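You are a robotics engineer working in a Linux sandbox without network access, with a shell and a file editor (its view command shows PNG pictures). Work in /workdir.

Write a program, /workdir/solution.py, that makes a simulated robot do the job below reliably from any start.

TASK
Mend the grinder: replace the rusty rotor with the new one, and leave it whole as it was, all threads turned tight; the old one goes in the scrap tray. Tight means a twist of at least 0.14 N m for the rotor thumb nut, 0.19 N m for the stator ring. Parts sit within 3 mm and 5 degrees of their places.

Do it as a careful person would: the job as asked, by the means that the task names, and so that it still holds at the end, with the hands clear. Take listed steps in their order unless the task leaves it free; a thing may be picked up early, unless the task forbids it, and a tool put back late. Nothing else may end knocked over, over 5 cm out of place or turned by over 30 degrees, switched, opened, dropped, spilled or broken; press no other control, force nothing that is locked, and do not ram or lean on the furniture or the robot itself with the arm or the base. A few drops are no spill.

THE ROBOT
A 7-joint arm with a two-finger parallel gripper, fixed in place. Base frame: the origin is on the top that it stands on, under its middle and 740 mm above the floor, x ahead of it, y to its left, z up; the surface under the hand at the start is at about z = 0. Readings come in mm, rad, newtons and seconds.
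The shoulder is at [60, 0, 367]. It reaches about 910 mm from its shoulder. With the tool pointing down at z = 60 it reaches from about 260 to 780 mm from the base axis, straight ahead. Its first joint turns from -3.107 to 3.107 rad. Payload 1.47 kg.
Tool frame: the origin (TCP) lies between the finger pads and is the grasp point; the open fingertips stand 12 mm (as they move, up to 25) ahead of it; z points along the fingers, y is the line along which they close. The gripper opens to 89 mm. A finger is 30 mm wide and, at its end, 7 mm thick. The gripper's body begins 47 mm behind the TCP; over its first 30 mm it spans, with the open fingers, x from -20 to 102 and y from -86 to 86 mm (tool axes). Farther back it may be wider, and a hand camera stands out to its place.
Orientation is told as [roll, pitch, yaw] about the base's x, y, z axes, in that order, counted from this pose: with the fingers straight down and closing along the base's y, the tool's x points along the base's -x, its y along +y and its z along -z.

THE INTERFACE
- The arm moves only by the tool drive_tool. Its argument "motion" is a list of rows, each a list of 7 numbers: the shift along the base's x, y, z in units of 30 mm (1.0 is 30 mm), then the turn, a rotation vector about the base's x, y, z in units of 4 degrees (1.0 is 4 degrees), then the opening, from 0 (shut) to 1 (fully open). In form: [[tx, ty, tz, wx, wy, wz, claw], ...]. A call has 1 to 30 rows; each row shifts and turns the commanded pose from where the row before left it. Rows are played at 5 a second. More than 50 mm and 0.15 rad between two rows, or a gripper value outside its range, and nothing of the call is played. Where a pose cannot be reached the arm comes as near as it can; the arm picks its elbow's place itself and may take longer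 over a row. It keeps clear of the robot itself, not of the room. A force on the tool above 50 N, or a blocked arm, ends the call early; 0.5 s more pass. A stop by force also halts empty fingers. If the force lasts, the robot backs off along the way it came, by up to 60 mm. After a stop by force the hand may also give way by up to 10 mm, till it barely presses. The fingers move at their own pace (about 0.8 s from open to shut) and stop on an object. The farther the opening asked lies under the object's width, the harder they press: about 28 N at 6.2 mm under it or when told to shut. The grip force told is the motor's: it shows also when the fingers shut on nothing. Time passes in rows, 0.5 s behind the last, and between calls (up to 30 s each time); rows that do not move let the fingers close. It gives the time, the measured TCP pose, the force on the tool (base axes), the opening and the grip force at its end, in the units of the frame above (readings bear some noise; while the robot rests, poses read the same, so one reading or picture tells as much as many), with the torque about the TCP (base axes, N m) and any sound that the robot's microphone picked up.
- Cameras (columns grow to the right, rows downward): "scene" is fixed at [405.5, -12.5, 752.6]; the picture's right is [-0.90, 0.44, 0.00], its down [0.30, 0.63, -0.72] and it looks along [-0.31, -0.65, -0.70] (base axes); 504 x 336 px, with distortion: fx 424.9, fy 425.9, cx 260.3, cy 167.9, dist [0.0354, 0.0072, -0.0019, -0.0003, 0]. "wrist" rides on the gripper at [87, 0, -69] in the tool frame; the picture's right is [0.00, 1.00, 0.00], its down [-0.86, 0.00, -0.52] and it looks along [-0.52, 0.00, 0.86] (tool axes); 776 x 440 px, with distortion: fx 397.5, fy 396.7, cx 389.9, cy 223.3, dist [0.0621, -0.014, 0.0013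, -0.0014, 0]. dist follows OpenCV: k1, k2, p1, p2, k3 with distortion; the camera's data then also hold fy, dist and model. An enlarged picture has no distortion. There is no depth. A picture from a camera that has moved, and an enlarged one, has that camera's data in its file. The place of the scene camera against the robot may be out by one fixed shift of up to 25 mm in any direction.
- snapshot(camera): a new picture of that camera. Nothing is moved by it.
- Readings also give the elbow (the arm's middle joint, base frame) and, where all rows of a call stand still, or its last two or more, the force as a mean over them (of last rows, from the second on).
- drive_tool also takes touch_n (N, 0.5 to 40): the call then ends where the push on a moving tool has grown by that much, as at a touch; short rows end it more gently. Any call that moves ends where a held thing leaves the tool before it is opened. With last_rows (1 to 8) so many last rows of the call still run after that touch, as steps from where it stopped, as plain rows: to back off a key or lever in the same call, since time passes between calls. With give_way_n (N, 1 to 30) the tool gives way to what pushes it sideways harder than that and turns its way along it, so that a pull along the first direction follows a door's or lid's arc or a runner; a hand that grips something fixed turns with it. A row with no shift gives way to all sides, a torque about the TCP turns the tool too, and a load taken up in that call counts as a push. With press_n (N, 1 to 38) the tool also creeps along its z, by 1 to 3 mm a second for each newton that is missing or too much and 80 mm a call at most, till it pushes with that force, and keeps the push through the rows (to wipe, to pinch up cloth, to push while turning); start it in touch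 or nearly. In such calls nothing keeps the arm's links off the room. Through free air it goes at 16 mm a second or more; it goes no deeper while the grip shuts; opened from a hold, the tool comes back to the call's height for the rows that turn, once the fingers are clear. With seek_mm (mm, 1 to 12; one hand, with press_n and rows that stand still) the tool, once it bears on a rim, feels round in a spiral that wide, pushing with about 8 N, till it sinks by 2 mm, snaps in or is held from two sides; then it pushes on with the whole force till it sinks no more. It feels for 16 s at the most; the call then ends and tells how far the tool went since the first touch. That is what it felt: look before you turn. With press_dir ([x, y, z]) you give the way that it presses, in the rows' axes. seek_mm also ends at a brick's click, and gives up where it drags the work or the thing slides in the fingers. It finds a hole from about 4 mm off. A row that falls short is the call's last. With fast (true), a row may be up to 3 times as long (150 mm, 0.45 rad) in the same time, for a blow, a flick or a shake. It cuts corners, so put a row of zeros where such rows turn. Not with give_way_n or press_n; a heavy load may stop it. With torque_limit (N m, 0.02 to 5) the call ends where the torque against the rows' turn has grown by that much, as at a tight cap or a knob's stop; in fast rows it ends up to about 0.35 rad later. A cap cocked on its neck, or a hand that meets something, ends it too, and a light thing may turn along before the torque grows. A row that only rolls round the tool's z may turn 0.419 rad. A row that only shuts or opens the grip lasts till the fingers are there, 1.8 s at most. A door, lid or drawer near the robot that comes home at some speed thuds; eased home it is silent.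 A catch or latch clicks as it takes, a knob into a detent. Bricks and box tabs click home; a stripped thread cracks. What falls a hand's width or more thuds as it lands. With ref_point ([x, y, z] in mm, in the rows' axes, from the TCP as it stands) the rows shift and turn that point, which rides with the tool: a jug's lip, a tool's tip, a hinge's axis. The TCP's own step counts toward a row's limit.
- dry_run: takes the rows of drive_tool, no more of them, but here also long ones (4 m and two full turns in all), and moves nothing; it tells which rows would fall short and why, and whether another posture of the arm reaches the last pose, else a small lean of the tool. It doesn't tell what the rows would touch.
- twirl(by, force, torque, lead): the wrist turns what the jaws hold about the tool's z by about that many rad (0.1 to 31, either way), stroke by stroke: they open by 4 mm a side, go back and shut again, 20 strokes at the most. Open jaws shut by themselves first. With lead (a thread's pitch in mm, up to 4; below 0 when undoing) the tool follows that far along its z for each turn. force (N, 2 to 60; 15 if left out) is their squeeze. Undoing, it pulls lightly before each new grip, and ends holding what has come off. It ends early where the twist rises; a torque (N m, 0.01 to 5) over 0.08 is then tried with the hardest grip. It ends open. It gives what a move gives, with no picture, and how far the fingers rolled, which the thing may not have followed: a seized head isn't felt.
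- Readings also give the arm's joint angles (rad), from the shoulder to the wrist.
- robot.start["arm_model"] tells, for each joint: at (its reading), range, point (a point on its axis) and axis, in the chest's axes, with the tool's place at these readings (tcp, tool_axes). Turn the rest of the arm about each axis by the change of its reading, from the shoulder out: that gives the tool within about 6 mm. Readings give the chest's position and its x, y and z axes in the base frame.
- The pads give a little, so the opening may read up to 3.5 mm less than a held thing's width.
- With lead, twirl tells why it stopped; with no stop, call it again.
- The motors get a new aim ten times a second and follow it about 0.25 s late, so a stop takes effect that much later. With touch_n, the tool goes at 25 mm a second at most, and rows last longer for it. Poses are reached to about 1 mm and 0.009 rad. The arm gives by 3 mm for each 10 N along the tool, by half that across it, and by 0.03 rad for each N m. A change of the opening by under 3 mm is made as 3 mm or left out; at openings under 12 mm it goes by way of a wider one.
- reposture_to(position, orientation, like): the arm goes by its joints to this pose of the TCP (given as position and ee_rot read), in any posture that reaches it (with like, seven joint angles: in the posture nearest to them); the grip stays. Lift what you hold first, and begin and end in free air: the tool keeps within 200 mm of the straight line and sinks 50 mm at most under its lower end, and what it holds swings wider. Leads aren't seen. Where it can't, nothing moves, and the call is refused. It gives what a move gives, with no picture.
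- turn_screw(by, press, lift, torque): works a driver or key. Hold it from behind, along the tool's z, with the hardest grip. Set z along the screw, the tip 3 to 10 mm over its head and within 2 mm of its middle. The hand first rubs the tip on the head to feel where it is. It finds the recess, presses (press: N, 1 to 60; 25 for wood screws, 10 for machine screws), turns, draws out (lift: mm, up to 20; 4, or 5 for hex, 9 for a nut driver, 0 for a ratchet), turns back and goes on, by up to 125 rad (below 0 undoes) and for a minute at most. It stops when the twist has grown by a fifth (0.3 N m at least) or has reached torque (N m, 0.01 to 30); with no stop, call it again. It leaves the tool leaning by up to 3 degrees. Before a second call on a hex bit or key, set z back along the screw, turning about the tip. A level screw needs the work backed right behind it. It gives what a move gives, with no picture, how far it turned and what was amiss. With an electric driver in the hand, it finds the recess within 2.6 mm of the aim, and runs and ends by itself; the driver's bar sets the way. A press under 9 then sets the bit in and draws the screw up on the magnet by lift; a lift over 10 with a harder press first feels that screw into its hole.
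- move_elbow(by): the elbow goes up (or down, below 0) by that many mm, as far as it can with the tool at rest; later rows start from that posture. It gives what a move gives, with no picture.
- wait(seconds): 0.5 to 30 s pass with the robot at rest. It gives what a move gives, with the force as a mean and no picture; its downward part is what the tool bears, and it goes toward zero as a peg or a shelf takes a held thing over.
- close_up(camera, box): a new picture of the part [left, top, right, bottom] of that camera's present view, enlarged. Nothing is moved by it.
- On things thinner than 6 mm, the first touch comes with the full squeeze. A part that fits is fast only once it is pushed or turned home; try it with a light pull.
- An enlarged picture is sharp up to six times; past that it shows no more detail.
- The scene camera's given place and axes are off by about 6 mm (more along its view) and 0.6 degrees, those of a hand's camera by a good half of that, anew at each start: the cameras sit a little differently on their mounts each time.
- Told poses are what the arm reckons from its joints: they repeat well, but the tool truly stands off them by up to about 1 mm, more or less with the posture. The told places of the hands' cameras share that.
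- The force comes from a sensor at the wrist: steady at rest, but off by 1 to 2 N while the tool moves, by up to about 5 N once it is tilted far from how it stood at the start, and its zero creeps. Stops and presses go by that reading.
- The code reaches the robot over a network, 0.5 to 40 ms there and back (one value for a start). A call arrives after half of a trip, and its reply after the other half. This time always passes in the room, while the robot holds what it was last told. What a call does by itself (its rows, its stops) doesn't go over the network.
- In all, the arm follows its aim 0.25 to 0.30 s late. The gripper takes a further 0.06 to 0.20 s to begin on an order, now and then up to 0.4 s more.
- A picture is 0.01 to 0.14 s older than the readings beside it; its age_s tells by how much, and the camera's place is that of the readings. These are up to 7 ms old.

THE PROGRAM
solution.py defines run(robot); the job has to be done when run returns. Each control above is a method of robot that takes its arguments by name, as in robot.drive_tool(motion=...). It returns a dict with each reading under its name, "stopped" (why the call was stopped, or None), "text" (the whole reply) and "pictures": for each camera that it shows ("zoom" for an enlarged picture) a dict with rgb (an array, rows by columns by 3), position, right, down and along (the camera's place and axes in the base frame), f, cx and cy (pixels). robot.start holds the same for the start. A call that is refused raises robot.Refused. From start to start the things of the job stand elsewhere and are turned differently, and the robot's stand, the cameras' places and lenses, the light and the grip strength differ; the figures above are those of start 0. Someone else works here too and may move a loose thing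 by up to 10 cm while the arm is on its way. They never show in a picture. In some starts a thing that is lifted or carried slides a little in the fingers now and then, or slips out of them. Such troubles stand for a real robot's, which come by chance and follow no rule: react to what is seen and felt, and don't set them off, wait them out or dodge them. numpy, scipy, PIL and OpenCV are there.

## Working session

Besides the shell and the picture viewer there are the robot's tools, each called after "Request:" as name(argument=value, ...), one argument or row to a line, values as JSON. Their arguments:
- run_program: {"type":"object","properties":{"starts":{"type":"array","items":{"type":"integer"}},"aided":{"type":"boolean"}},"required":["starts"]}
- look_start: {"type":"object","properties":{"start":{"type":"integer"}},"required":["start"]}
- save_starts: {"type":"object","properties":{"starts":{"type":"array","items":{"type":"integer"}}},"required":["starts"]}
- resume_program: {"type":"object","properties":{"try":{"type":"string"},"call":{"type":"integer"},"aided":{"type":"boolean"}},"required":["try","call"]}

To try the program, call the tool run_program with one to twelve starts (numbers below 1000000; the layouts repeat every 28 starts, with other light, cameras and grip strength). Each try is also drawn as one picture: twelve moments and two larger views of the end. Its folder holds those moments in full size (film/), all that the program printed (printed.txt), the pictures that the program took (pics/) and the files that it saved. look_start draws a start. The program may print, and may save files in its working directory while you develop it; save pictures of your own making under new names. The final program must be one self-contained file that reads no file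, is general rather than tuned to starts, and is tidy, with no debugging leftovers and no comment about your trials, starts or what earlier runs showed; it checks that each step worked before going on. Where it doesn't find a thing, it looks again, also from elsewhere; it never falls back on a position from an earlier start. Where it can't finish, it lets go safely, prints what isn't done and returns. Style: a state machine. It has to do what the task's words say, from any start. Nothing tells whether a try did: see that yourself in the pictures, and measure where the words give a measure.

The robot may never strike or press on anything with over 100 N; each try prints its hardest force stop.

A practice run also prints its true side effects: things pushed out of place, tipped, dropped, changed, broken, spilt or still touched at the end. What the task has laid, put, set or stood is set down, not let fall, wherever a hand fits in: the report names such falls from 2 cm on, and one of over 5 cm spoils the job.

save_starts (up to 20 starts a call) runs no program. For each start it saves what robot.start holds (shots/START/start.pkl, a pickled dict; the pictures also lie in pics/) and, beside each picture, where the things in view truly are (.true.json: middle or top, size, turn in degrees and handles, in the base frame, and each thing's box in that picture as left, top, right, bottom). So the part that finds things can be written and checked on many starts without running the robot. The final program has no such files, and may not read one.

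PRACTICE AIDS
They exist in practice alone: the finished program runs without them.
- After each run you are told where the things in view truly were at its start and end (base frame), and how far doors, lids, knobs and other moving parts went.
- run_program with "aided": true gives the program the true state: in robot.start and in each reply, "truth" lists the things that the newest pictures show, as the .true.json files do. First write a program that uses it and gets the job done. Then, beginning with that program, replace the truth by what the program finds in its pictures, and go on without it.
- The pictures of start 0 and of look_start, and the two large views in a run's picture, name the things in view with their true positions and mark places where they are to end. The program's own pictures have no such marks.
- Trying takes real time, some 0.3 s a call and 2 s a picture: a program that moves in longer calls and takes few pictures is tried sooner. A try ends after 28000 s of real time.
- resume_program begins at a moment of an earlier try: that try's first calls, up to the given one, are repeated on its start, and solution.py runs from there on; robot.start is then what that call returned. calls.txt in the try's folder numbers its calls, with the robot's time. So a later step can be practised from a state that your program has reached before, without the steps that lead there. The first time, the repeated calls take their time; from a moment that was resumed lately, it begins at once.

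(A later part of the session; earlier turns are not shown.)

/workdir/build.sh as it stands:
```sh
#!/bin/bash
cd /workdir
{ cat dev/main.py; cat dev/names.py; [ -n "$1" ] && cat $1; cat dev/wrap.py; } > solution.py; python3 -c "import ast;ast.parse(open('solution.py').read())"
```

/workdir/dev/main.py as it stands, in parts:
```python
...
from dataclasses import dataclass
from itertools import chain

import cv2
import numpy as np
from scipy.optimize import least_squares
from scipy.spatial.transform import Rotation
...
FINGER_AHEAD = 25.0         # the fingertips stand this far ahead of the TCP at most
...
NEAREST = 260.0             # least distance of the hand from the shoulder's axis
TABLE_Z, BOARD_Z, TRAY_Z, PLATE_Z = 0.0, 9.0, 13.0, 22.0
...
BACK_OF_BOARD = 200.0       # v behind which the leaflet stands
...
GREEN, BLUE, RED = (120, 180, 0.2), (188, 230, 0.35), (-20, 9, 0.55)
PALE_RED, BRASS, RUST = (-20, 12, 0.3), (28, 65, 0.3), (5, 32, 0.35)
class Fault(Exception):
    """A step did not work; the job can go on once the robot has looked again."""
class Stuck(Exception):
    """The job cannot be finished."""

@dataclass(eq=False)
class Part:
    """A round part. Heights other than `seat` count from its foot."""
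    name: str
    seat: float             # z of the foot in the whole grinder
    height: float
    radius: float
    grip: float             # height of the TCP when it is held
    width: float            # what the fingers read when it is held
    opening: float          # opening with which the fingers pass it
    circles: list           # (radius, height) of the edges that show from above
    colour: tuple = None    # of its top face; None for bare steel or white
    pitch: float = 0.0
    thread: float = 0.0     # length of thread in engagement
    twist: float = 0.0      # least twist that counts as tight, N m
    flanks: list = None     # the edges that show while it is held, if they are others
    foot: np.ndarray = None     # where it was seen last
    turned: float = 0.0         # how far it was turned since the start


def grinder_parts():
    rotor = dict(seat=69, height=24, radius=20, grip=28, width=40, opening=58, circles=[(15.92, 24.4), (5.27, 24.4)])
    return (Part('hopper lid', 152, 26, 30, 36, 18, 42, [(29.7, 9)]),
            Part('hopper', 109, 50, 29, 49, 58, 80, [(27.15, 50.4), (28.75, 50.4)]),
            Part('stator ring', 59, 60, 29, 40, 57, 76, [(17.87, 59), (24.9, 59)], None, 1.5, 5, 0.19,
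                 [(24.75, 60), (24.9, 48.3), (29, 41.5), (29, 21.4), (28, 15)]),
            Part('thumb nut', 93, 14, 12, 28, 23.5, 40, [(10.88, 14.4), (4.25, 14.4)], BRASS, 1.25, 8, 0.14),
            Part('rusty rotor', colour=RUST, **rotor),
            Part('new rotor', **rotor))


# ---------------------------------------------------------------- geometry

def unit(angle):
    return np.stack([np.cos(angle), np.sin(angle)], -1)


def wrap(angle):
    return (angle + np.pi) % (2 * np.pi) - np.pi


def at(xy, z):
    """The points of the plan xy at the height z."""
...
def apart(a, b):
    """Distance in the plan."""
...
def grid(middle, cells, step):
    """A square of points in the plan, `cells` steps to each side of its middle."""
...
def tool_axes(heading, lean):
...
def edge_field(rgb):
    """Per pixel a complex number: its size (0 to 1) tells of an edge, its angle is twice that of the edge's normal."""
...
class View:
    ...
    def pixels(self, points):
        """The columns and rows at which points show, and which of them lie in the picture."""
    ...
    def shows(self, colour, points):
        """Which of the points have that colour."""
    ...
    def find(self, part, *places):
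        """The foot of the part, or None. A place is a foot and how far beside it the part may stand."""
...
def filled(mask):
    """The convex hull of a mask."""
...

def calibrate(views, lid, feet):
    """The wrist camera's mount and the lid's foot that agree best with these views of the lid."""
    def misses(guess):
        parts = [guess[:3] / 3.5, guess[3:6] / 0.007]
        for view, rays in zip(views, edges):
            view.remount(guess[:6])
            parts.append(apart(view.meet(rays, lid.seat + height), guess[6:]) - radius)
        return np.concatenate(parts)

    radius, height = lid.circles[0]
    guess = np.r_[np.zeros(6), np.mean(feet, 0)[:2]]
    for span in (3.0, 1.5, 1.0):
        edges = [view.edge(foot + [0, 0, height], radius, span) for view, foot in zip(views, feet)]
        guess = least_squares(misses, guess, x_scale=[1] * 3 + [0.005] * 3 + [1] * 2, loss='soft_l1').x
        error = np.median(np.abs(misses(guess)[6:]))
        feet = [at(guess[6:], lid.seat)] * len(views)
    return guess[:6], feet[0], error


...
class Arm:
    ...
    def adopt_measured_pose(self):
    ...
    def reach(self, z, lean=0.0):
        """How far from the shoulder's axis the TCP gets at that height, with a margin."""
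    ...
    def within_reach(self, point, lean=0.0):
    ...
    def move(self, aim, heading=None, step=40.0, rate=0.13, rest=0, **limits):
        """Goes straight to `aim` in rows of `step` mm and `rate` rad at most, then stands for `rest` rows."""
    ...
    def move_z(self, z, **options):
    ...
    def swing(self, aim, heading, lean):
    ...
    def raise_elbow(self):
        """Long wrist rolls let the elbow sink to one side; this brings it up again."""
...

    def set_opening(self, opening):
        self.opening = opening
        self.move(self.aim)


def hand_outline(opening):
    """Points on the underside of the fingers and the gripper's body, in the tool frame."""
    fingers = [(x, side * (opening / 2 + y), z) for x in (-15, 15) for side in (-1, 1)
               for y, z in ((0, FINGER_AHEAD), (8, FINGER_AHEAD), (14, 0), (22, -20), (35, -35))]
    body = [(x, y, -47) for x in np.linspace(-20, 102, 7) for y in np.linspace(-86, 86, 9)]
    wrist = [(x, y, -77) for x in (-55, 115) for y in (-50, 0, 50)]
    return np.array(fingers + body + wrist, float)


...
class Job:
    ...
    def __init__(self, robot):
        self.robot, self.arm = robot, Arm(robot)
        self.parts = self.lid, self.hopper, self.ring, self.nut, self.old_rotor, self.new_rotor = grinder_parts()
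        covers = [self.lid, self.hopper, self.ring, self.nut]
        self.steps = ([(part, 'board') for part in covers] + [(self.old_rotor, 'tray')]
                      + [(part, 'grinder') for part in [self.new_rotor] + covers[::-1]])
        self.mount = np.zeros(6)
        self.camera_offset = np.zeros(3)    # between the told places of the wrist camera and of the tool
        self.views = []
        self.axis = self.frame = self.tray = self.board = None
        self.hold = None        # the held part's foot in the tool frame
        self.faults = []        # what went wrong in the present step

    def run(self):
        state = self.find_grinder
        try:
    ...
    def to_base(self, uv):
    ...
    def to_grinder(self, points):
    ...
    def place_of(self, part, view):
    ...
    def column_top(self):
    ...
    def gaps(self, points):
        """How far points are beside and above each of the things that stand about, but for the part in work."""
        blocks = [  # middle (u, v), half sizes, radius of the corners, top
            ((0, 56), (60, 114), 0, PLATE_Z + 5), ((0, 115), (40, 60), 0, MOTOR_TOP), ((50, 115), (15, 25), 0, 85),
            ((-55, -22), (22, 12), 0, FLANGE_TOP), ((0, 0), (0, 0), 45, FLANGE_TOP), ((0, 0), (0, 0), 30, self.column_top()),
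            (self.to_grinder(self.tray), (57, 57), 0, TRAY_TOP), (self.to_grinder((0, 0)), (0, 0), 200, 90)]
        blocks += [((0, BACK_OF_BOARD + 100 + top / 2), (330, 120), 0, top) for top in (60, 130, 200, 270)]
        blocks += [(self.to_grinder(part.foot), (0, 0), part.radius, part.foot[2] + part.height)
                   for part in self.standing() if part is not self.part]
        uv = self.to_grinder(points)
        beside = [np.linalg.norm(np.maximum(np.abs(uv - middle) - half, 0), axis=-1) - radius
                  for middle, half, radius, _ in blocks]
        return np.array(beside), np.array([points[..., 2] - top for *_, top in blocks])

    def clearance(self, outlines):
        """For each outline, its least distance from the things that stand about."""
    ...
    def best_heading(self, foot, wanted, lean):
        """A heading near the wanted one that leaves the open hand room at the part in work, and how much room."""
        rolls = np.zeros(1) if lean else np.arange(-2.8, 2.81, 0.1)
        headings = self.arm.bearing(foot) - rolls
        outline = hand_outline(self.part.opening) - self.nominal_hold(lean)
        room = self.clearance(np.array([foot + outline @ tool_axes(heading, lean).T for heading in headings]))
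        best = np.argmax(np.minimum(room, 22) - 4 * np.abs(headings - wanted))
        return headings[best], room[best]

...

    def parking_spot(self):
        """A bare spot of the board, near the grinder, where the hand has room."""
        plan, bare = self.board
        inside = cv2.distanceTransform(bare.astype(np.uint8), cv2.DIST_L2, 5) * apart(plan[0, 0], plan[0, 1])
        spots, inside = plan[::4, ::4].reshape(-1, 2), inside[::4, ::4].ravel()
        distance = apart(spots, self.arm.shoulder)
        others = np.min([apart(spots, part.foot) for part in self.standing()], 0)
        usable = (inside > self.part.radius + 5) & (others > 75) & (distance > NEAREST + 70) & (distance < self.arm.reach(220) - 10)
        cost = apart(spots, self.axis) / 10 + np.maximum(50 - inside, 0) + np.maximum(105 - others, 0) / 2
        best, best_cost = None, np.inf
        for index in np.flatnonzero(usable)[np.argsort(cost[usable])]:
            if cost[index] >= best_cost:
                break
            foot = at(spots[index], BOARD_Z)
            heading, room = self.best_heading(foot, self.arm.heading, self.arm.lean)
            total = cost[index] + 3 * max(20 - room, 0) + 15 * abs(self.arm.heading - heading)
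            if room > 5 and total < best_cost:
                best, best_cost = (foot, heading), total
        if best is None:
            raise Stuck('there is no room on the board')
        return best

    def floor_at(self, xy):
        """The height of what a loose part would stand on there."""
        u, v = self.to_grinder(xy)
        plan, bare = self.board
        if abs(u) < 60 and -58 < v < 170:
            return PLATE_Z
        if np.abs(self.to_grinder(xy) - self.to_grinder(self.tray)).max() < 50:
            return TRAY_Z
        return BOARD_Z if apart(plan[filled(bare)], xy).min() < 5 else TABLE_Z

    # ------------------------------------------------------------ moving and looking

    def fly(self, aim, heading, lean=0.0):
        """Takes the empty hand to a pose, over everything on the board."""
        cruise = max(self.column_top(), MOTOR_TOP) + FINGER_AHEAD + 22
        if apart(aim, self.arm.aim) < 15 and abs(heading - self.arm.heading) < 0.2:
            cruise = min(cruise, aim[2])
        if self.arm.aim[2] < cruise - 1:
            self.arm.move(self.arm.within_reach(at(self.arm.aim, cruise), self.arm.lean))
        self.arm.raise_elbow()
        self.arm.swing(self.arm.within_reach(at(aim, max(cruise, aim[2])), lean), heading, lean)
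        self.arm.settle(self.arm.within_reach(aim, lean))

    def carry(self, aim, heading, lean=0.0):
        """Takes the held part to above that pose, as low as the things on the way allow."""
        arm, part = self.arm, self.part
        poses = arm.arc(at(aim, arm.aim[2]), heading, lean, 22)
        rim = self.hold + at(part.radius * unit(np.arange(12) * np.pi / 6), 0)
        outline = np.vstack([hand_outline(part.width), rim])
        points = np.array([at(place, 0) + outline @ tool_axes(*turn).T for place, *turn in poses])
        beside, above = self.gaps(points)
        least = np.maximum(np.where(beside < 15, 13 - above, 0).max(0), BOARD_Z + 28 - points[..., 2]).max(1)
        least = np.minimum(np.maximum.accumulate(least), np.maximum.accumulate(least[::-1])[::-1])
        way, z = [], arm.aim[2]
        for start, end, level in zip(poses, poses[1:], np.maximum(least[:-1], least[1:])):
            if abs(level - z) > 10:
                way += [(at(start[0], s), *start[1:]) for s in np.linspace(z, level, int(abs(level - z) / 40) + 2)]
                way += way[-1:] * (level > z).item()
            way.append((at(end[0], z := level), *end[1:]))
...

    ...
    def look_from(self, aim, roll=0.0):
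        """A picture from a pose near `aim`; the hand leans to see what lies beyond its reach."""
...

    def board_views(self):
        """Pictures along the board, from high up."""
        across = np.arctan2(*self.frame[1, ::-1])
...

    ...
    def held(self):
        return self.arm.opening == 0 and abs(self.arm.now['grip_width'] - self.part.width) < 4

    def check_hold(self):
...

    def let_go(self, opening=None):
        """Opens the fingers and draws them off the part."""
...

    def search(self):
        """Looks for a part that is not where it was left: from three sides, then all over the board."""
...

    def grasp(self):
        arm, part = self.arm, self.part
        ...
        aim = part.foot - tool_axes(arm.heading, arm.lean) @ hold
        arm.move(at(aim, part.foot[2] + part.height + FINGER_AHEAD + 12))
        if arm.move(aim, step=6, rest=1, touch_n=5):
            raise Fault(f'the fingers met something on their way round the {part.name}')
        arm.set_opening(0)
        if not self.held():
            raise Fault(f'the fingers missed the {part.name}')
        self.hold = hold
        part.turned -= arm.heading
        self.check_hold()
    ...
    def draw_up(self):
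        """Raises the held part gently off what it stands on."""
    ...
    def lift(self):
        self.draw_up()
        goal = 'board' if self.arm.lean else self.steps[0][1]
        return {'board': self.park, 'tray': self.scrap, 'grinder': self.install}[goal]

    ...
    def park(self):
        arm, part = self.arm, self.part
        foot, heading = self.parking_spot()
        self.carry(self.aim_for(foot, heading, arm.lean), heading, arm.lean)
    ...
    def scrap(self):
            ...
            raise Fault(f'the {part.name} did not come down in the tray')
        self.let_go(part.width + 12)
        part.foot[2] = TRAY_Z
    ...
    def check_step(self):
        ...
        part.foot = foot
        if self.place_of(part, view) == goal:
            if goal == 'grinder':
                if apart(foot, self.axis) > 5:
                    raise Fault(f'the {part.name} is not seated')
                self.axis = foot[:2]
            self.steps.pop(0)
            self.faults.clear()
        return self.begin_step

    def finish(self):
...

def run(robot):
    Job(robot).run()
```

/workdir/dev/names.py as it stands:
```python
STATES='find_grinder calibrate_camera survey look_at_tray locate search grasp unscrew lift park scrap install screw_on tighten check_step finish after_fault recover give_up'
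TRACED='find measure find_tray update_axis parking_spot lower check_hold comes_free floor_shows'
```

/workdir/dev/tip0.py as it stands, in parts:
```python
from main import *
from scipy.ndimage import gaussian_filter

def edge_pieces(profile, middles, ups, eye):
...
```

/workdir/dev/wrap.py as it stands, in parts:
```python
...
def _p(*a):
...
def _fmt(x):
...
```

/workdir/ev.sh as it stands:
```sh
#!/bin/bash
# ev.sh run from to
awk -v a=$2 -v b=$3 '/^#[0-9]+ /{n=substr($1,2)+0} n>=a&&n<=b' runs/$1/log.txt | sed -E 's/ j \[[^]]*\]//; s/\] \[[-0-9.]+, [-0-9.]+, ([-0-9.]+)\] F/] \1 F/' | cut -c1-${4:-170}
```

View /tmp/m.png

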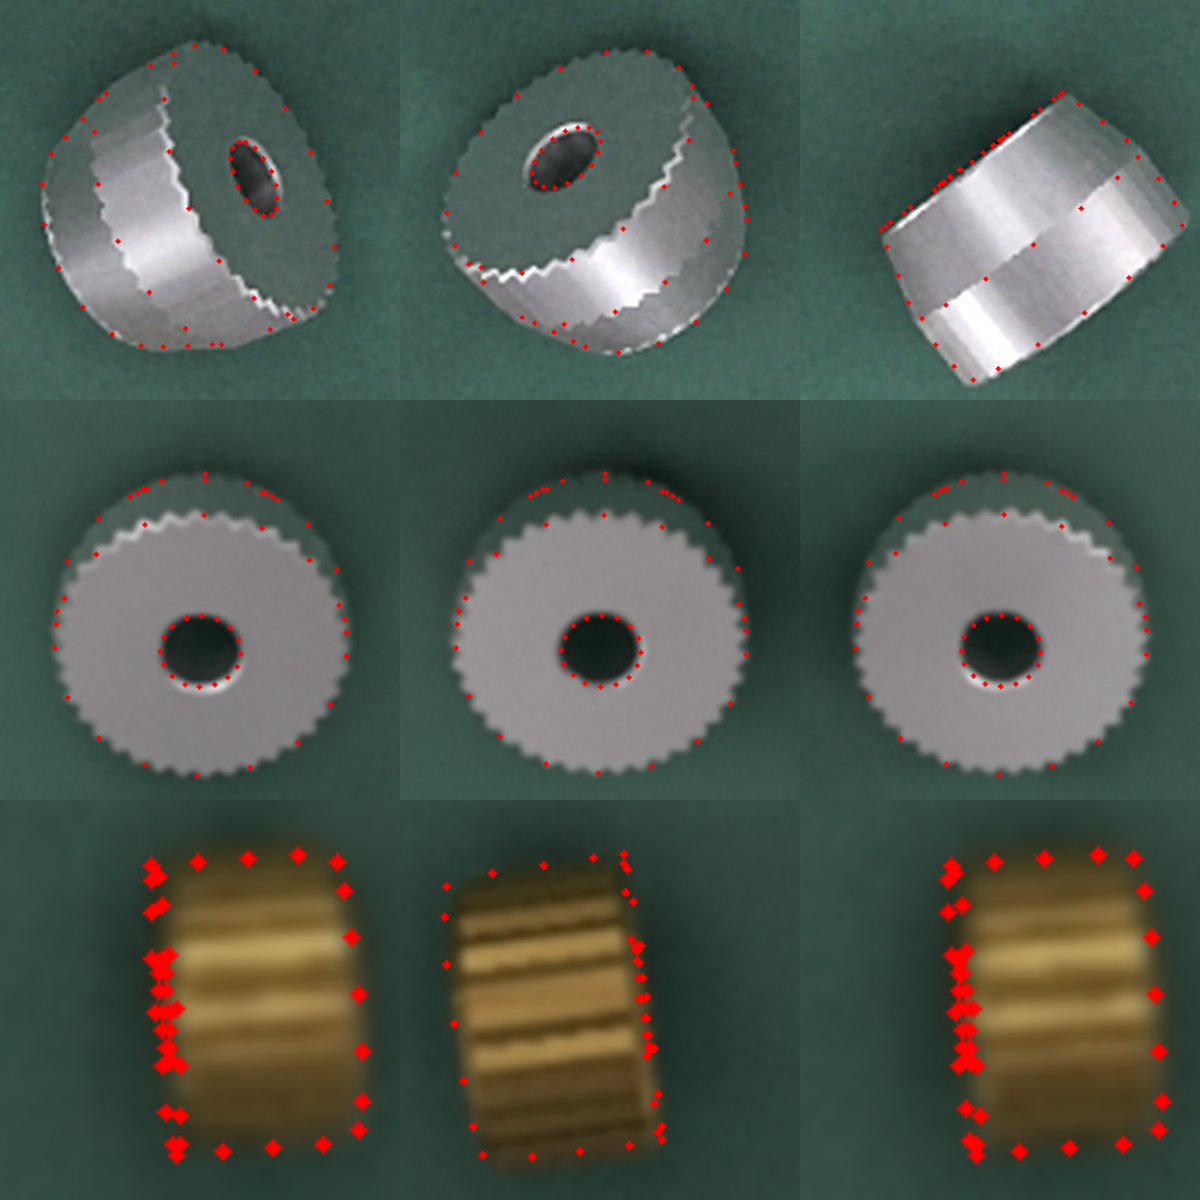

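```bash
cd /workdir && python3 - <<'EOF'
s=open('dev/main.py').read()
def rep(a,b,n=1):
    global s
    assert s.count(a)==n,(s.count(a),a)
    s=s.replace(a,b)
rep('''from itertools import chain
''','')
rep('''from scipy.optimize''','''from scipy.ndimage import gaussian_filter
from scipy.optimize''')
a=s.index('@dataclass(eq=False)'); b=s.index('# ---------------------------------------------------------------- geometry')
s=s[:a]+'''@dataclass(eq=False)
class Part:
    """A round part. Heights other than `seat` count from its foot."""
    name: str
    seat: float             # z of the foot in the whole grinder
    grip: float             # height of the TCP when it is held
    width: float            # what the fingers read when it is held
    profile: list           # (radius, height) of its outer rims, from the foot up
    circles: list           # (radius, height) of the edges that show from above
    tilts: tuple            # degrees by which its axis is off the upright when it has fallen over
    waist: float = 14.0     # height at which it is gripped when it has fallen over
    colour: tuple = None    # of its top face; None for bare steel or white
    pitch: float = 0.0
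    thread: float = 0.0     # length of thread in engagement
    twist: float = 0.0      # least twist that counts as tight, N m
    flanks: list = None     # the edges that show while it is held, if they are others
    foot: np.ndarray = None     # where it was seen last
    turned: float = 0.0         # how far it was turned since the start

    def __post_init__(self):
        self.radius, self.height = np.max(self.profile, 0)
        self.opening = self.width + 20


def grinder_parts():
    rotor = dict(seat=69, grip=28, width=39.5, profile=[(5.3, 0), (19.3, 0), (20, 11), (16, 24), (5.3, 24)],
                 circles=[(15.92, 24.4), (5.27, 24.4)], tilts=(90, 107, 180))
    return (Part('hopper lid', seat=152, grip=36, width=18, profile=[(26, 0), (26, 7), (29.7, 7), (29.7, 9), (9, 9), (9, 26)],
                 circles=[(29.7, 9)], tilts=(140, 180)),
            Part('hopper', seat=109, grip=49, width=58, profile=[(17, 0), (17, 10), (29, 30), (29, 50)],
                 circles=[(27.15, 50.4), (28.75, 50.4)], tilts=(68, 90, 180), waist=40),
            Part('stator ring', seat=59, grip=40, width=57,
                 profile=[(28, 0), (28, 15), (29, 21.4), (29, 41.5), (25, 48.3), (25, 60), (18, 60)],
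                 circles=[(17.87, 59), (24.9, 59)], tilts=(90, 180), waist=30, pitch=1.5, thread=5, twist=0.19,
                 flanks=[(24.75, 60), (24.9, 48.3), (29, 41.5), (29, 21.4), (28, 15)]),
            Part('thumb nut', seat=93, grip=28, width=23.5, profile=[(4.2, 0), (11.7, 0), (11.7, 14), (4.2, 14)],
                 circles=[(10.88, 14.4), (4.25, 14.4)], tilts=(90,), colour=BRASS, pitch=1.25, thread=8, twist=0.14),
            Part('rusty rotor', colour=RUST, **rotor),
            Part('new rotor', **rotor))


'''+s[b:]
rep('''def calibrate(views, lid, feet):''','''def pose_axes(poses):
    """The way from foot to top for poses, which are rows of a part's middle, its yaw and its tilt."""
    yaw, tilt = poses[..., 3], poses[..., 4:]
    return np.concatenate([unit(yaw) * np.sin(tilt), np.cos(tilt)], -1)


def edge_pieces(part, poses, eye):
    """Short pieces of the part's rims and outline in each pose: both their ends, and which face the eye."""
    r, h = (np.array(part.profile, float) - [0, part.height / 2]).T
    axes, sight = pose_axes(poses), eye - poses[:, :3]
    along = np.sum(sight * axes, -1, keepdims=True)
    distance = np.linalg.norm(sight - along * axes, axis=-1, keepdims=True)
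    across = (sight - along * axes) / distance
    # the face between two rims turns away from the eye where the cosine of the angle round the axis is this
    limit = (r[:-1] + np.diff(r) * (along - h[:-1]) / (np.diff(h) + 1e-6)) / distance
    angles = np.arange(16) * np.pi / 8
    ends, facing = [], []
    for k in range(len(r)):
        ends.append(np.broadcast_to(at(1.02 * r[k] * unit(angles[:, None] + [-0.2, 0.2]), h[k]), (len(poses), 16, 2, 3)))
        facing.append(np.cos(angles) > limit[:, max(k - 1, 0):k + 1].min(1, keepdims=True))
    for k in np.flatnonzero(np.diff(h) > 4):
        ways = unit(np.arccos(np.clip(limit[:, k, None, None], -1, 1)) * [[1], [-1]])
        stops = np.linspace((r[k], h[k]), (r[k + 1], h[k + 1]), int((h[k + 1] - h[k]) / 6) + 2)
        for piece in np.stack([stops[:-1], stops[1:]], 1):
            ends.append(at(ways * piece[:, :1], 0) + piece[:, 1:] * [0, 0, 1])
            facing.append(np.abs(limit[:, [k, k]]) < 1)
    frames = np.stack([across, np.cross(axes, across), axes], 1)
    return poses[:, None, None, :3] + np.concatenate(ends, 1) @ frames[:, None], np.concatenate(facing, 1)


def edge_agreement(views, fields, part, poses):
    """For each pose, how much of the part's edges runs along edges in the views (0 to 1)."""
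    agreeing = shown = whole = 0
    for view, field in zip(views, fields):
        ends, facing = edge_pieces(part, poses, view.eye)
        column, row, seen = view.pixels(ends)
        seen = seen.all(-1)
        way = np.diff(row + 1j * column)[..., 0] * facing
        edges = field[tuple(np.rint(line.mean(-1) * seen).astype(int) for line in (row, column))]
        agreeing -= np.sum(seen * np.abs(way) * (edges * np.exp(-2j * np.angle(way))).real, 1)
        shown += np.sum(seen * np.abs(way), 1)
        whole += np.sum(np.abs(way), 1)
    return agreeing / np.maximum(shown, 0.6 * whole)


def find_tipped(views, part, floor):
    """The pose in which the part lies on one of these points of the floor, or None."""
    fields = [edge_field(view.rgb) for view in views]
    for view, field in zip(views, fields):
        column, row, seen = view.pixels(floor + [0, 0, part.radius])
        busy = gaussian_filter(np.abs(field), part.radius)[(row * seen).astype(int), (column * seen).astype(int)]
        floor = floor[~seen | (busy > 0.12)]
    r, h = (np.array(part.profile) - [0, part.height / 2]).T
    poses = np.array([(*point, yaw, tilt) for tilt in np.radians(part.tilts)
                      for yaw in np.arange(18 if tilt < 3 else 1) * np.pi / 9
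                      for point in floor + [0, 0, np.max(r * np.sin(tilt) - h * np.cos(tilt))]])
    if not len(poses):
        return None
    steps = np.array([(x, y, 0, yaw, 0) for x in (-1, 0, 1) for y in (-1, 0, 1) for yaw in (-0.07, 0, 0.07)])
    for blur, keep, step in ((3, 400, 1.7), (2, 100, 1.2), (1, 30, 0.8), (0.7, 10, 0.5), (0.7, 1, 0)):
        blurred = [gaussian_filter(field, blur) for field in fields]
        scores = np.concatenate([edge_agreement(views, blurred, part, some)
                                 for some in np.array_split(poses, len(poses) // 2000 + 1)])
        poses = (poses[np.argsort(-scores)[:keep], None] + step * steps).reshape(-1, 5)
    SCORE.append(scores.max())
    return poses[0] if scores.max() > 0.45 else None


SCORE = []


def calibrate(views, lid, feet):''')
rep('''    wrist = [(x, y, -77) for x in (-55, 115) for y in (-50, 0, 50)]
    return np.array(fingers + body + wrist, float)
''','''    camera = [(115, y, -77) for y in (-50, 0, 50)]
    wrist = [(x, y, z) for z, side in ((-77, 50), (-125, 50), (-170, 50), (-210, 120), (-255, 120), (-300, 120))
             for x in (-55, 0) for y in np.linspace(-side, side, 5)]
    return np.array(fingers + body + camera + wrist, float)
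''')
rep('''    """Points on the underside of the fingers and the gripper's body, in the tool frame."""''','''    """Points on those sides of the fingers, the gripper's body and the wrist that may face down, in the tool frame."""''')
rep('''        self.hold = None        # the held part's foot in the tool frame
''','''        self.hold = None        # the held part's foot in the tool frame
        self.width = None       # what the fingers should read while they hold it
        self.tipped = None      # the pose of the part in work, if it has fallen over
        self.askew = 0.0        # from the top of the tipped part to the camera of the hand that holds it
''')
rep('''((0, 56), (60, 114), 0, PLATE_Z + 5)''','''((0, 56), (60, 114), 0, PLATE_Z + 2)''')
rep('''        rolls = np.zeros(1) if lean else np.arange(-2.8, 2.81, 0.1)
''','''        rolls = np.arange(-2.8, 2.81, 0.1)
        if lean:    # a slight lean is for reaching out; a strong one goes to the side, where the wrist stays high
            rolls = np.zeros(1) if lean < 1 else rolls[np.abs(np.abs(rolls) - 1.5) < 0.55]
''')
rep('''    def parking_spot(self):
        """A bare spot of the board, near the grinder, where the hand has room."""''','''    def parking_spot(self, lean):
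        """A bare spot of the board, near the grinder, and a heading with which the hand has room there."""''')
rep('''        usable = (inside > self.part.radius + 5) & (others > 75) & (distance > NEAREST + 70) & (distance < self.arm.reach(220) - 10)
''','''        farthest = self.arm.reach(220) - (10 if lean < 1 else 100)
        usable = (inside > self.part.radius + 5) & (others > 75) & (distance > NEAREST + 70) & (distance < farthest)
''')
rep('self.best_heading(foot, self.arm.heading, self.arm.lean)','self.best_heading(foot, self.arm.heading, lean)')
rep('self.parking_spot()','self.parking_spot(arm.lean)')
a=s.index('    def floor_at(self, xy):'); b=s.index('    # ------------------------------------------------------------ moving and looking')
s=s[:a]+'''    def floor_at(self, xy):
        """The height of what a loose part would stand on there."""
        uv, (plan, bare) = self.to_grinder(xy), self.board
        cells = np.clip((xy[..., :2] - plan[0, 0]) / apart(plan[0, 0], plan[0, 1]), 0, len(plan) - 1).astype(int)
        return np.select([(np.abs(uv - (0, 56)) < (60, 114)).all(-1),
                          np.abs(uv - self.to_grinder(self.tray)).max(-1) < 50,
                          filled(bare)[cells[..., 0], cells[..., 1]]], [PLATE_Z, TRAY_Z, BOARD_Z], TABLE_Z)

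    def free_floor(self, middle, reach):
        """Points of the floor round `middle` on which a fallen part may lie."""
        plan = grid(middle, int(reach / 5), 5.0).reshape(-1, 2)
        floor = np.c_[plan, self.floor_at(plan)]
        return floor[(apart(plan, middle) < reach) & (self.clearance(floor[:, None] + [0, 0, 35]) > 0)]

'''+s[b:]
rep('''    def board_views(self):''','''    def views_round(self, place, z):
        """Pictures of a place from three sides."""
        for roll in (0.0, 1.6, -1.6):
            yield self.look_from(at(place[:2] + (z - 125) * 0.4 * unit(self.arm.bearing(place) - roll), z), roll)

    def board_views(self):''')
rep('''abs(self.arm.now['grip_width'] - self.part.width) < 4
''','''abs(self.arm.now['grip_width'] - self.width) < 4

    def close_on(self, width):
        self.arm.set_opening(0)
        self.width = width
        if not self.held():
            raise Fault(f'the fingers missed the {self.part.name}')

    def reach_round(self, aim, top, width):
        """Lowers the open fingers round the part, whose top is at that height, and closes them."""
        self.arm.move(at(aim, top + FINGER_AHEAD + 12))
        if self.arm.move(aim, step=6, rest=1, touch_n=5):
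            raise Fault(f'the fingers met something on their way round the {self.part.name}')
        self.close_on(width)
''')
rep('''        outline = np.vstack([hand_outline(part.width), rim])''','''        outline = np.vstack([hand_outline(self.width), rim])''')
rep('''    def let_go(self, opening=None):''','''    def let_go(self, gap=20):''')
rep('''            self.hold = None
        arm.set_opening(opening or part.opening)
''','''        self.hold = self.tipped = None
        arm.set_opening(max(arm.opening, self.width + gap))
''')
rep('self.let_go(part.width + 12)','self.let_go(gap=12)')
rep("        self.width = None       #","        self.width = 0.0        #")
a=s.index('    def search(self):'); b=s.index('    def grasp(self):')
s=s[:a]+'''    def find_standing(self, view):
        """The foot of the part in work, if it shows upright on the grinder or anywhere about."""
        part = self.part
        foot = view.find(part, *((at(self.axis, part.seat + rise), 12) for rise in (0, 4, 8, 12)))
        if foot is None:
            foot = view.find(part, *((at(self.arm.aim, z), 250) for z in (BOARD_Z, TABLE_Z, PLATE_Z)))
            if foot is None or self.to_grinder(foot)[1] > BACK_OF_BOARD or apart(foot, self.axis) < 45:
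                return None
            foot[2] = self.floor_at(foot)
        return foot

    def search(self):
        """Looks for a part that is not where it was left: round that place, then all along the board."""
        part, (plan, bare) = self.part, self.board
        self.faults.append(f'the {part.name} does not stay in place')
        u, v = self.to_grinder(part.foot)
        along_board = [(other, 45) for other in sorted((-270, -90, 90, 270), key=lambda other: abs(other - u))]
        for place in self.to_base([(u, min(v, 80))] + along_board):
            views = []
            for view in self.views_round(place, 250):
                views.append(view)
                bare |= view.shows(GREEN, at(plan, BOARD_Z))
                if (foot := self.find_standing(view)) is not None:
                    part.foot = foot
                    return self.locate
            pose = find_tipped(views, part, self.free_floor(place, 170))
            if pose is not None:
                views = list(self.views_round(pose, self.column_top() + 50))
                self.tipped = find_tipped(views, part, self.free_floor(pose, 20))
                if self.tipped is not None:
                    return self.take_tipped
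        raise Stuck(f'the {part.name} was not found')

    def take_tipped(self):
        """Grips a part that has fallen over: across its axis, with the camera at its top end, if there is room."""
        arm, part, pose = self.arm, self.part, self.tipped
        part.foot = at(pose, self.floor_at(pose))
        if self.steps[0][1] == 'tray' and part.foot[2] == TRAY_Z:
            return self.end_step
        waist = pose[:3] + pose_axes(pose) * (part.waist - part.height / 2)
        bearing, grips = arm.bearing(pose), []
        if pose[4] > 3:
            grips = [(bearing - roll, 0.0, waist, 2 * part.radius) for roll in sorted(np.arange(-2.7, 2.8, 0.3), key=abs)]
        else:
            for askew in np.array([0, 2, 1, 3]) * np.pi / 2:
                across = abs(np.cos(askew)) > 0.5
                for roll in np.clip(wrap(bearing - pose[3] - askew) + np.array([0, -0.2, 0.2]), -2.85, 2.85):
                    grips.append((bearing - roll, askew, *((waist, 2 * part.radius) if across else (pose[:3], part.height))))
        aims = [at(middle, max(middle[2] + 8, part.foot[2] + FINGER_AHEAD + 3)) for _, _, middle, _ in grips]
        room = self.clearance(np.array([aim + hand_outline(width + 16) @ tool_axes(heading, 0).T
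                                        for aim, (heading, _, _, width) in zip(aims, grips)]))
        best = np.argmax(room > min(4, room.max() - 0.5))
        (heading, self.askew, _, width), aim = grips[best], aims[best]
        arm.opening, top = width + 16, 2 * pose[2] - part.foot[2]
        self.fly(at(aim, top + 70), heading)
        self.reach_round(aim, top + 5, width)
        self.hold = arm.axes.T @ (part.foot - aim)
        self.draw_up()
        return self.stand_up

    def stand_up(self):
        """Leans the hand till the tipped part is nearly upright, and lets it settle on the board.

        A part that is held the wrong way for that is laid down where there is room to take it anew.
        """
        arm, part = self.arm, self.part
        lean = 1.3 if part.height > 40 else 1.1
        foot, heading = self.parking_spot(lean)
        bearing = arm.bearing(foot)
        heading = bearing - np.clip(wrap(bearing - heading - self.askew), -2.8, 2.8)
        self.carry(foot, heading)
        if not self.askew:
            self.carry(foot, heading, lean)
        if not arm.move_z(BOARD_Z + 15, step=3, touch_n=3) or not self.held():
            raise Fault(f'the {part.name} did not come down on the board')
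        self.let_go()
        part.foot = foot
        return self.locate

'''+s[b:]
rep('''        arm.move(at(aim, part.foot[2] + part.height + FINGER_AHEAD + 12))
        if arm.move(aim, step=6, rest=1, touch_n=5):
            raise Fault(f'the fingers met something on their way round the {part.name}')
        arm.set_opening(0)
        if not self.held():
            raise Fault(f'the fingers missed the {part.name}')
''','''        self.reach_round(aim, part.foot[2] + part.height, part.width)
''')
rep('''        arm.set_opening(0)
        if not self.held():
            raise Fault(f'the fingers missed the {part.name}')

    def comes_free''','''        self.close_on(part.width)

    def comes_free''')
rep('''        if self.place_of(part, view) == goal:
            if goal == 'grinder':
                if apart(foot, self.axis) > 5:
                    raise Fault(f'the {part.name} is not seated')
                self.axis = foot[:2]
            self.steps.pop(0)
            self.faults.clear()
        return self.begin_step
''','''        if self.place_of(part, view) != goal:
            return self.begin_step
        if goal == 'grinder':
            if apart(foot, self.axis) > 5:
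                raise Fault(f'the {part.name} is not seated')
            self.axis = foot[:2]
        return self.end_step

    def end_step(self):
        self.steps.pop(0)
        self.faults.clear()
        self.tipped = None
        return self.begin_step
''')
rep('''                self.draw_up()
                return self.park
''','''                self.draw_up()
                return self.park if self.tipped is None else self.stand_up
''')
open('dev/main.py','w').write(s)
w=open('dev/wrap.py').read()
w=w.replace("def run(robot):","""_ft=find_tipped
def find_tipped(views,part,floor):
    t=_time.time(); r=_ft(views,part,floor); _p('   . find_tipped',part.name,len(floor),_fmt(r),_fmt(SCORE[-1:]),'%.1fs'%(_time.time()-t)); return r
def run(robot):""")
open('dev/wrap.py','w').write(w)
EOF
sed -i 's/locate search grasp/locate search take_tipped stand_up grasp/' dev/names.py
cat > dev/x_lay.py <<'EOF'

# practice experiment: lay parts on their side on purpose, then let the program stand them up
def PRE(job):
    order=ORDER
    job.steps=job.steps[:4]+[(getattr(job,n),'board') for n in order]+AFTER(job)
    park,done=job.park,set()
    def lay():
        arm,part=job.arm,job.part
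        k=len(job.steps)-len(AFTER(job))
        if k>len(order) or k<1 or k in done: return park()
        done.add(k)
        lean=1.3 if part.height>40 else 1.2
        foot,heading=job.parking_spot(lean)
        job.carry(foot,heading); job.carry(foot,heading,lean)
        arm.move_z(24,step=3,touch_n=3); job.let_go(); part.foot=foot
        return job.locate
    job.park=lay
ORDER=['nut','new_rotor','ring','hopper']
AFTER=lambda job:[]
EOF
./build.sh dev/x_lay.py
```

```text
(no output)
```

Request:
run_program(
  starts=[0],
  aided=true,
)

```text
start 0: the program ran to its end; ended at 379 s after 251 calls; force stops 0; side effects: none; picture: runs/024_start0/film.png
truly, at the start (base frame, mm): new rotor middle [171.0, -402.0, 21.0], turned -9.0 degrees; grinder hopper middle [230.0, -525.0, 134.0], turned 90.0 degrees; hopper lid middle [230.0, -525.0, 165.0], turned 90.0 degrees; stator ring middle [230.0, -525.0, 89.0], turned 90.0 degrees; scrap top [205.0, -795.0, 13.0], turned 90.0 degrees; grinder leaflet middle [-176.0, -641.0, 133.0], turned 107.0 degrees
truly, at the end (base frame, mm): new rotor middle [171.0, -402.0, 21.0], turned -9.0 degrees; rotor thumb nut middle [263.0, -273.0, 21.0], turned -18.0 degrees; stator ring middle [270.0, -372.0, 39.0], turned 157.0 degrees; rusty rotor middle [230.0, -525.0, 81.0], turned 90.0 degrees; colloid grinder middle [173.0, -532.0, 56.0], turned 90.0 degrees; grinder kit board middle [185.0, -525.0, 5.0], turned 90.0 degrees
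Not finished: the thumb nut does not stay in place. Still to do: thumb nut to the board; new rotor to the board; stator ring to the board; hopper to the board
t 379 thumb nut#177:search; thumb nut#186:search; thumb nut#195:search; thumb nut#203:search; thumb nut#213:search; thumb nut#223:search; thumb nut#230:a pose is out of reach; thumb nut#235:search; thumb nut#245:search; thumb nut#250:the thumb nut does not stay in place
```

```bash
cd /workdir && ./ev.sh 024_start0 169 205 150 | grep -vE "settle|snapshot|\. find thumb"; grep find_tipped runs/024_start0/log.txt
```

```text
#169 dr13 t263 [269.3, -260.9, 32.5] 1.257 F [-0.3, -2.2, 1.9] Tz -0.07 w 24.0 28 stopped in row 12: touch
      ~ rotor thumb nut [263.0, -279.0, 23.0] tilt 69 yaw 71.0 rel [-6.3, -18.1, -9.5]
#170 dr1 t264 [269.8, -259.9, 32.4] 1.257 F [-0.6, -2.49, 1.3] Tz -0.05 w 44.0 0 
      ~ rotor thumb nut [263.0, -273.0, 21.0] tilt 90 yaw -18.0 rel [-6.8, -13.1, -11.4]
#171 dr3 t265 [269.0, -259.6, 77.6] 1.257 F [-0.4, -3.0, 1.2] Tz -0.12 w 44.0 0 
== locate [thumb nut]
#172 dr2 t266 [269.2, -260.4, 151.6] 1.257 F [-0.3, -2.8, 1.2] Tz -0.13 w 44.0 0 
#173 mo t268 [270.0, -260.3, 151.7] 1.255 F [-0.6, -2.8, 1.2] Tz -0.08 w 44.0 0 out of reach, approached as far as the arm can: row 1
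#174 dr23 t275 [269.0, -260.2, 151.5] -2.431 F [0.0, 0.1, -0.1] Tz -0.01 w 44.0 0 
#175 dr2 t276 [269.4, -259.9, 111.8] -2.431 F [-0.4, -0.5, 0.0] Tz -0.01 w 44.0 0 
#176 dr2 t277 [269.6, -261.3, 112.2] -2.431 F [-0.2, -0.7, 0.0] Tz -0.01 w 44.0 0 
== search [thumb nut]
#178 dr1 t278 [269.7, -260.8, 151.3] -2.431 F [0.2, -0.3, -0.5] Tz -0.01 w 44.0 0 
#179 mo t279 [269.8, -261.9, 151.5] -2.433 F [-0.3, 0.0, 0.1] Tz -0.01 w 44.0 0 out of reach, approached as far as the arm can: row 1
#180 dr13 t283 [300.8, -300.0, 250.2] 2.25 F [0.1, 0.1, -0.2] Tz -0.02 w 44.0 0 
#181 dr2 t284 [300.6, -300.0, 250.0] 2.251 F [0.04, 0.12, -0.18] Tz -0.02 w 44.0 0 
== locate [thumb nut]
#183 mo t285 [300.8, -300.9, 250.0] 2.251 F [-0.4, 0.0, 0.1] Tz -0.02 w 44.0 0 out of reach, approached as far as the arm can: row 1
#184 dr14 t289 [267.0, -276.8, 150.3] -2.267 F [-0.7, 0.3, -0.2] Tz -0.02 w 44.0 0 
#185 dr2 t290 [266.5, -277.3, 111.5] -2.26 F [0.2, 0.0, 0.6] Tz -0.02 w 44.0 0 
== search [thumb nut]
#187 dr1 t290 [266.9, -277.7, 151.3] -2.26 F [0.4, -0.6, -0.1] Tz -0.01 w 44.0 0 
#188 dr14 t294 [296.8, -318.3, 249.8] 2.218 F [-0.4, 0.2, 0.1] Tz -0.02 w 44.0 0 
#189 dr2 t295 [296.7, -318.2, 249.7] 2.22 F [-0.41, 0.13, 0.06] Tz -0.02 w 44.0 0 
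== locate [thumb nut]
#191 mo t296 [296.7, -317.8, 249.8] 2.22 F [-0.4, -0.1, -0.5] Tz -0.01 w 44.0 0 out of reach, approached as far as the arm can: row 1
#192 dr14 t300 [263.9, -274.8, 150.2] -2.267 F [-0.2, -0.2, -0.4] Tz -0.01 w 44.0 0 
#193 dr2 t301 [264.6, -274.9, 111.5] -2.265 F [0.0, -0.1, -0.1] Tz -0.02 w 44.0 0 
#194 dr2 t302 [264.9, -273.7, 112.5] -2.265 F [-0.2, 0.0, -0.2] Tz -0.02 w 44.0 0 
== search [thumb nut]
#196 dr1 t302 [264.8, -274.4, 151.7] -2.267 F [0.3, -0.2, -0.3] Tz -0.01 w 44.0 0 
#197 dr14 t306 [294.1, -314.2, 250.6] 2.222 F [0.0, -0.1, 0.0] Tz -0.01 w 44.0 0 
#198 dr2 t307 [293.9, -314.1, 250.4] 2.224 F [0.05, -0.16, -0.02] Tz -0.01 w 44.0 0 
== locate [thumb nut]
#200 mo t309 [294.5, -314.2, 250.8] 2.218 F [-0.2, -0.1, -0.4] Tz -0.02 w 44.0 0 out of reach, approached as far as the arm can: row 1
#201 dr14 t312 [264.7, -274.7, 151.1] -2.262 F [0.1, -0.3, -0.2] Tz -0.02 w 44.0 0 
#202 dr2 t313 [264.9, -274.9, 111.9] -2.265 F [-0.3, 0.1, 0.0] Tz -0.01 w 44.0 0 
== search [thumb nut]
#204 dr1 t314 [264.6, -274.9, 151.8] -2.265 F [0.3, -0.7, 0.2] Tz -0.02 w 44.0 0 
#205 dr14 t317 [294.5, -315.9, 250.9] 2.218 F [-0.3, 0.2, -0.2] Tz -0.01 w 44.0 0 
```

```bash
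cd /workdir && grep -E "^#(16[5-9]|17[0-9]|18[0-4]|22[6-9]|23[0-2]) " runs/024_start0/log.txt | grep -v snapshot | sed -E 's/ F .* j / j /; s/out of reach.*/OOR/' | cut -c1-130; grep -A1 "#182 snap" runs/024_start0/log.txt; grep "find thumb" runs/024_start0/log.txt | sed -n 4,8p | cut -c1-220
```

```text
#166 dr2 t251 [271.8, -259.8, 44.1] [0.0, -0.002, -2.43] j [-1.5, 0.4, 0.4, 2.6, -0.9, 0.2, -0.9] w 24.0 28 
#167 dr25 t257 [269.4, -259.5, 64.2] [0.005, 0.003, 1.253] j [-1.0, 0.3, 0.1, 2.7, -0.2, 0.2, 1.1] w 24.0 28 
#168 dr11 t260 [269.8, -259.8, 61.8] [0.01, 1.199, 1.258] j [0.9, 1.2, -0.9, 2.6, -0.6, 0.3, 2.7] w 24.0 28 
#169 dr13 t263 [269.3, -260.9, 32.5] [0.009, 1.197, 1.257] j [0.9, 1.3, -0.8, 2.6, -0.6, 0.3, 2.7] w 24.0 28 stopped in row 12: to
#170 dr1 t264 [269.8, -259.9, 32.4] [0.009, 1.197, 1.257] j [0.9, 1.3, -0.8, 2.6, -0.6, 0.3, 2.7] w 44.0 0 
#171 dr3 t265 [269.0, -259.6, 77.6] [0.009, 1.197, 1.257] j [1.0, 1.1, -0.9, 2.7, -0.6, 0.3, 2.6] w 44.0 0 
#172 dr2 t266 [269.2, -260.4, 151.6] [0.009, 1.194, 1.257] j [1.1, 0.9, -1.2, 2.8, -0.7, 0.4, 2.5] w 44.0 0 
#173 mo t268 [270.0, -260.3, 151.7] [0.007, 1.197, 1.255] j [0.3, 0.3, -0.6, 2.7, -1.3, 1.1, 2.9] w 44.0 0 OOR
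#174 dr23 t275 [269.0, -260.2, 151.5] [0.002, 0.002, -2.431] j [0.2, 1.1, -1.5, 2.3, -1.9, -1.2, 0.3] w 44.0 0 
#175 dr2 t276 [269.4, -259.9, 111.8] [0.0, 0.002, -2.431] j [0.1, 1.1, -1.4, 2.4, -1.8, -1.2, 0.3] w 44.0 0 
#176 dr2 t277 [269.6, -261.3, 112.2] [0.0, 0.002, -2.431] j [0.1, 1.1, -1.4, 2.3, -1.8, -1.2, 0.3] w 44.0 0 
#178 dr1 t278 [269.7, -260.8, 151.3] [0.003, 0.003, -2.431] j [0.2, 1.1, -1.5, 2.3, -1.9, -1.2, 0.3] w 44.0 0 
#179 mo t279 [269.8, -261.9, 151.5] [0.002, 0.003, -2.433] j [-0.3, 0.4, -0.8, 2.2, -2.7, -0.7, 1.1] w 44.0 0 OOR
#180 dr13 t283 [300.8, -300.0, 250.2] [0.0, 0.004, 2.25] j [0.0, 0.6, -1.3, 1.9, -2.5, -1.1, 2.5] w 44.0 0 
#181 dr2 t284 [300.6, -300.0, 250.0] [-0.002, 0.004, 2.251] j [0.0, 0.6, -1.3, 1.9, -2.5, -1.1, 2.5] w 44.0 0 
#183 mo t285 [300.8, -300.9, 250.0] [-0.002, -0.002, 2.251] j [-0.2, 0.4, -0.9, 1.9, -2.8, -1.0, 2.8] w 44.0 0 OOR
#184 dr14 t289 [267.0, -276.8, 150.3] [-0.005, 0.002, -2.267] j [-0.6, 0.4, -0.5, 2.1, -2.9, -0.7, 1.1] w 44.0 0 
#226 dr2 t344 [297.9, -318.3, 250.8] [-0.003, 0.0, 2.219] j [-0.2, 0.5, -1.0, 1.9, -2.6, -1.1, 2.6] w 44.0 0 
#227 dr2 t345 [299.7, -318.0, 249.4] [-0.003, 0.0, 2.219] j [-0.2, 0.5, -1.0, 1.9, -2.6, -1.1, 2.7] w 44.0 0 
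#229 mo t347 [299.6, -318.2, 249.6] [-0.003, 0.002, 2.217] j [-0.5, 0.4, -0.6, 1.8, -2.9, -1.0, 2.9] w 44.0 0 OOR
#230 dr14 t350 [249.4, -311.3, 249.1] [-0.003, 0.003, 1.031] j [-0.0, 1.4, -1.8, 2.1, -1.9, -1.7, 3.1] w 44.0 0 OOR
#231 dr1 t350 [249.5, -311.4, 249.3] [-0.004, 0.0, 1.031] j [-0.0, 1.3, -1.8, 2.1, -1.9, -1.7, 3.1] w 44.0 0 
#232 mo t351 [249.4, -311.4, 249.3] [-0.004, 0.0, 1.031] j [-0.0, 1.3, -1.8, 2.1, -1.9, -1.7, 3.1] w 44.0 0 OOR
#182 snapshot wrist 
   . find thumb nut ([229.74, -525.34, 93.0], 12) ([229.74, -525.34, 97.0], 12) ([229.74, -525.34, 101.0], 12) ([229.74, -525.34, 105.0], 12) -> None 
   . find thumb nut ([269.49, -261.34, 9.0], 30) -> None 
   . find thumb nut ([229.74, -525.34, 93.0], 12) ([229.74, -525.34, 97.0], 12) ([229.74, -525.34, 101.0], 12) ([229.74, -525.34, 105.0], 12) -> None 
   . find thumb nut ([300.76, -300.35, 9.0], 250) ([300.76, -300.35, 0.0], 250) ([300.76, -300.35, 22.0], 250) -> [267.14, -277.19, 9.0] 
   . find thumb nut ([267.14, -277.19, 9.0], 30) -> None 
   . find thumb nut ([229.74, -525.34, 93.0], 12) ([229.74, -525.34, 97.0], 12) ([229.74, -525.34, 101.0], 12) ([229.74, -525.34, 105.0], 12) -> None 
```

View /workdir/runs/024_start0/pics/182_wrist.png

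```text
The path /workdir/runs/024_start0/pics/182_wrist.png does not exist. Please provide a valid path.
```

```bash
cd /workdir && python3 - <<'EOF'
s=open('dev/main.py').read()
def rep(a,b,n=1):
    global s
    assert s.count(a)==n,(s.count(a),a)
    s=s.replace(a,b)
rep('''    def set_opening(self, opening):''','''    def unwind(self):
        """Brings a forearm that has turned over back to its usual posture, high over the table."""
        if abs(self.now['joint angles'][4]) > 1.3:
            bearing = self.bearing(self.aim)
            self.move(self.within_reach(at(self.aim, 380), self.lean))
            aim = at(self.shoulder[:2] + 500 * unit(bearing), 380)
            self.now = self.robot.reposture_to(position=aim.tolist(), orientation=[0, 0, float(wrap(bearing + np.pi))],
                                               like=[float(bearing), 0.1, 0, 1.6, 0, 1.3, 0])
            self.heading = bearing
            self.adopt_measured_pose()

    def set_opening(self, opening):''')
rep('''        self.arm.raise_elbow()
        self.arm.swing(''','''        self.arm.unwind()
        self.arm.raise_elbow()
        self.arm.swing(''')
rep('''        farthest = self.arm.reach(220) - (10 if lean < 1 else 100)
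        usable = (inside > self.part.radius + 5) & (others > 75) & (distance > NEAREST + 70) & (distance < farthest)
        cost = apart(spots, self.axis) / 10 + np.maximum(50 - inside, 0) + np.maximum(105 - others, 0) / 2
''','''        nearest, farthest = NEAREST + 70, self.arm.reach(220) - 10
        if lean > 1:
            nearest, farthest = nearest + 120, farthest - 70
        usable = (inside > self.part.radius + 5) & (others > 75) & (distance > nearest) & (distance < farthest)
        cost = (apart(spots, self.axis) / 10 + np.maximum(50 - inside, 0) + np.maximum(105 - others, 0) / 2
                + np.maximum(nearest + 60 - distance, 0) / 5)
''')
rep('''            views = []
            for view in self.views_round(place, 250):
                views.append(view)
                bare |= view.shows(GREEN, at(plan, BOARD_Z))
                if (foot := self.find_standing(view)) is not None:
                    part.foot = foot
                    return self.locate
''','''            views, doubtful = [], None
            for view in self.views_round(place, 250):
                views.append(view)
                bare |= view.shows(GREEN, at(plan, BOARD_Z))
                foot = self.find_standing(view)
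                if foot is not None and apart(foot, part.foot) < 25 and foot[2] == part.foot[2]:
                    doubtful = foot     # a closer look has just missed it there
                elif foot is not None:
                    part.foot = foot
                    return self.locate
''')
rep('''                    return self.take_tipped
''','''                    return self.take_tipped
            if doubtful is not None:
                part.foot = doubtful
                return self.locate
''')
open('dev/main.py','w').write(s)
EOF
./build.sh dev/x_lay.py
```

```text
(no output)
```

Request:
run_program(
  starts=[0],
  aided=true,
)

```text
start 0: the program ran to its end; ended at 313 s after 204 calls; force stops 0; side effects: none; picture: runs/025_start0/film.png
truly, at the start (base frame, mm): new rotor middle [171.0, -402.0, 21.0], turned -9.0 degrees; grinder hopper middle [230.0, -525.0, 134.0], turned 90.0 degrees; hopper lid middle [230.0, -525.0, 165.0], turned 90.0 degrees; stator ring middle [230.0, -525.0, 89.0], turned 90.0 degrees; scrap top [205.0, -795.0, 13.0], turned 90.0 degrees; grinder leaflet middle [-176.0, -641.0, 133.0], turned 107.0 degrees
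truly, at the end (base frame, mm): new rotor middle [172.0, -402.0, 21.0], turned -9.0 degrees; grinder hopper middle [142.0, -645.0, 34.0], turned 91.0 degrees; hopper lid middle [254.0, -645.0, 22.0], turned 89.0 degrees; stator ring middle [270.0, -373.0, 39.0], turned 158.0 degrees; rusty rotor middle [230.0, -525.0, 81.0], turned 90.0 degrees; scrap top [205.0, -795.0, 13.0], turned 90.0 degrees; colloid grinder middle [173.0, -532.0, 56.0], turned 90.0 degrees; grinder kit board middle [185.0, -525.0, 5.0], turned 90.0 degrees
Not finished: there is no room on the board. Still to do: new rotor to the board; stator ring to the board; hopper to the board
t 313 new rotor#200:there is no room on the board
```

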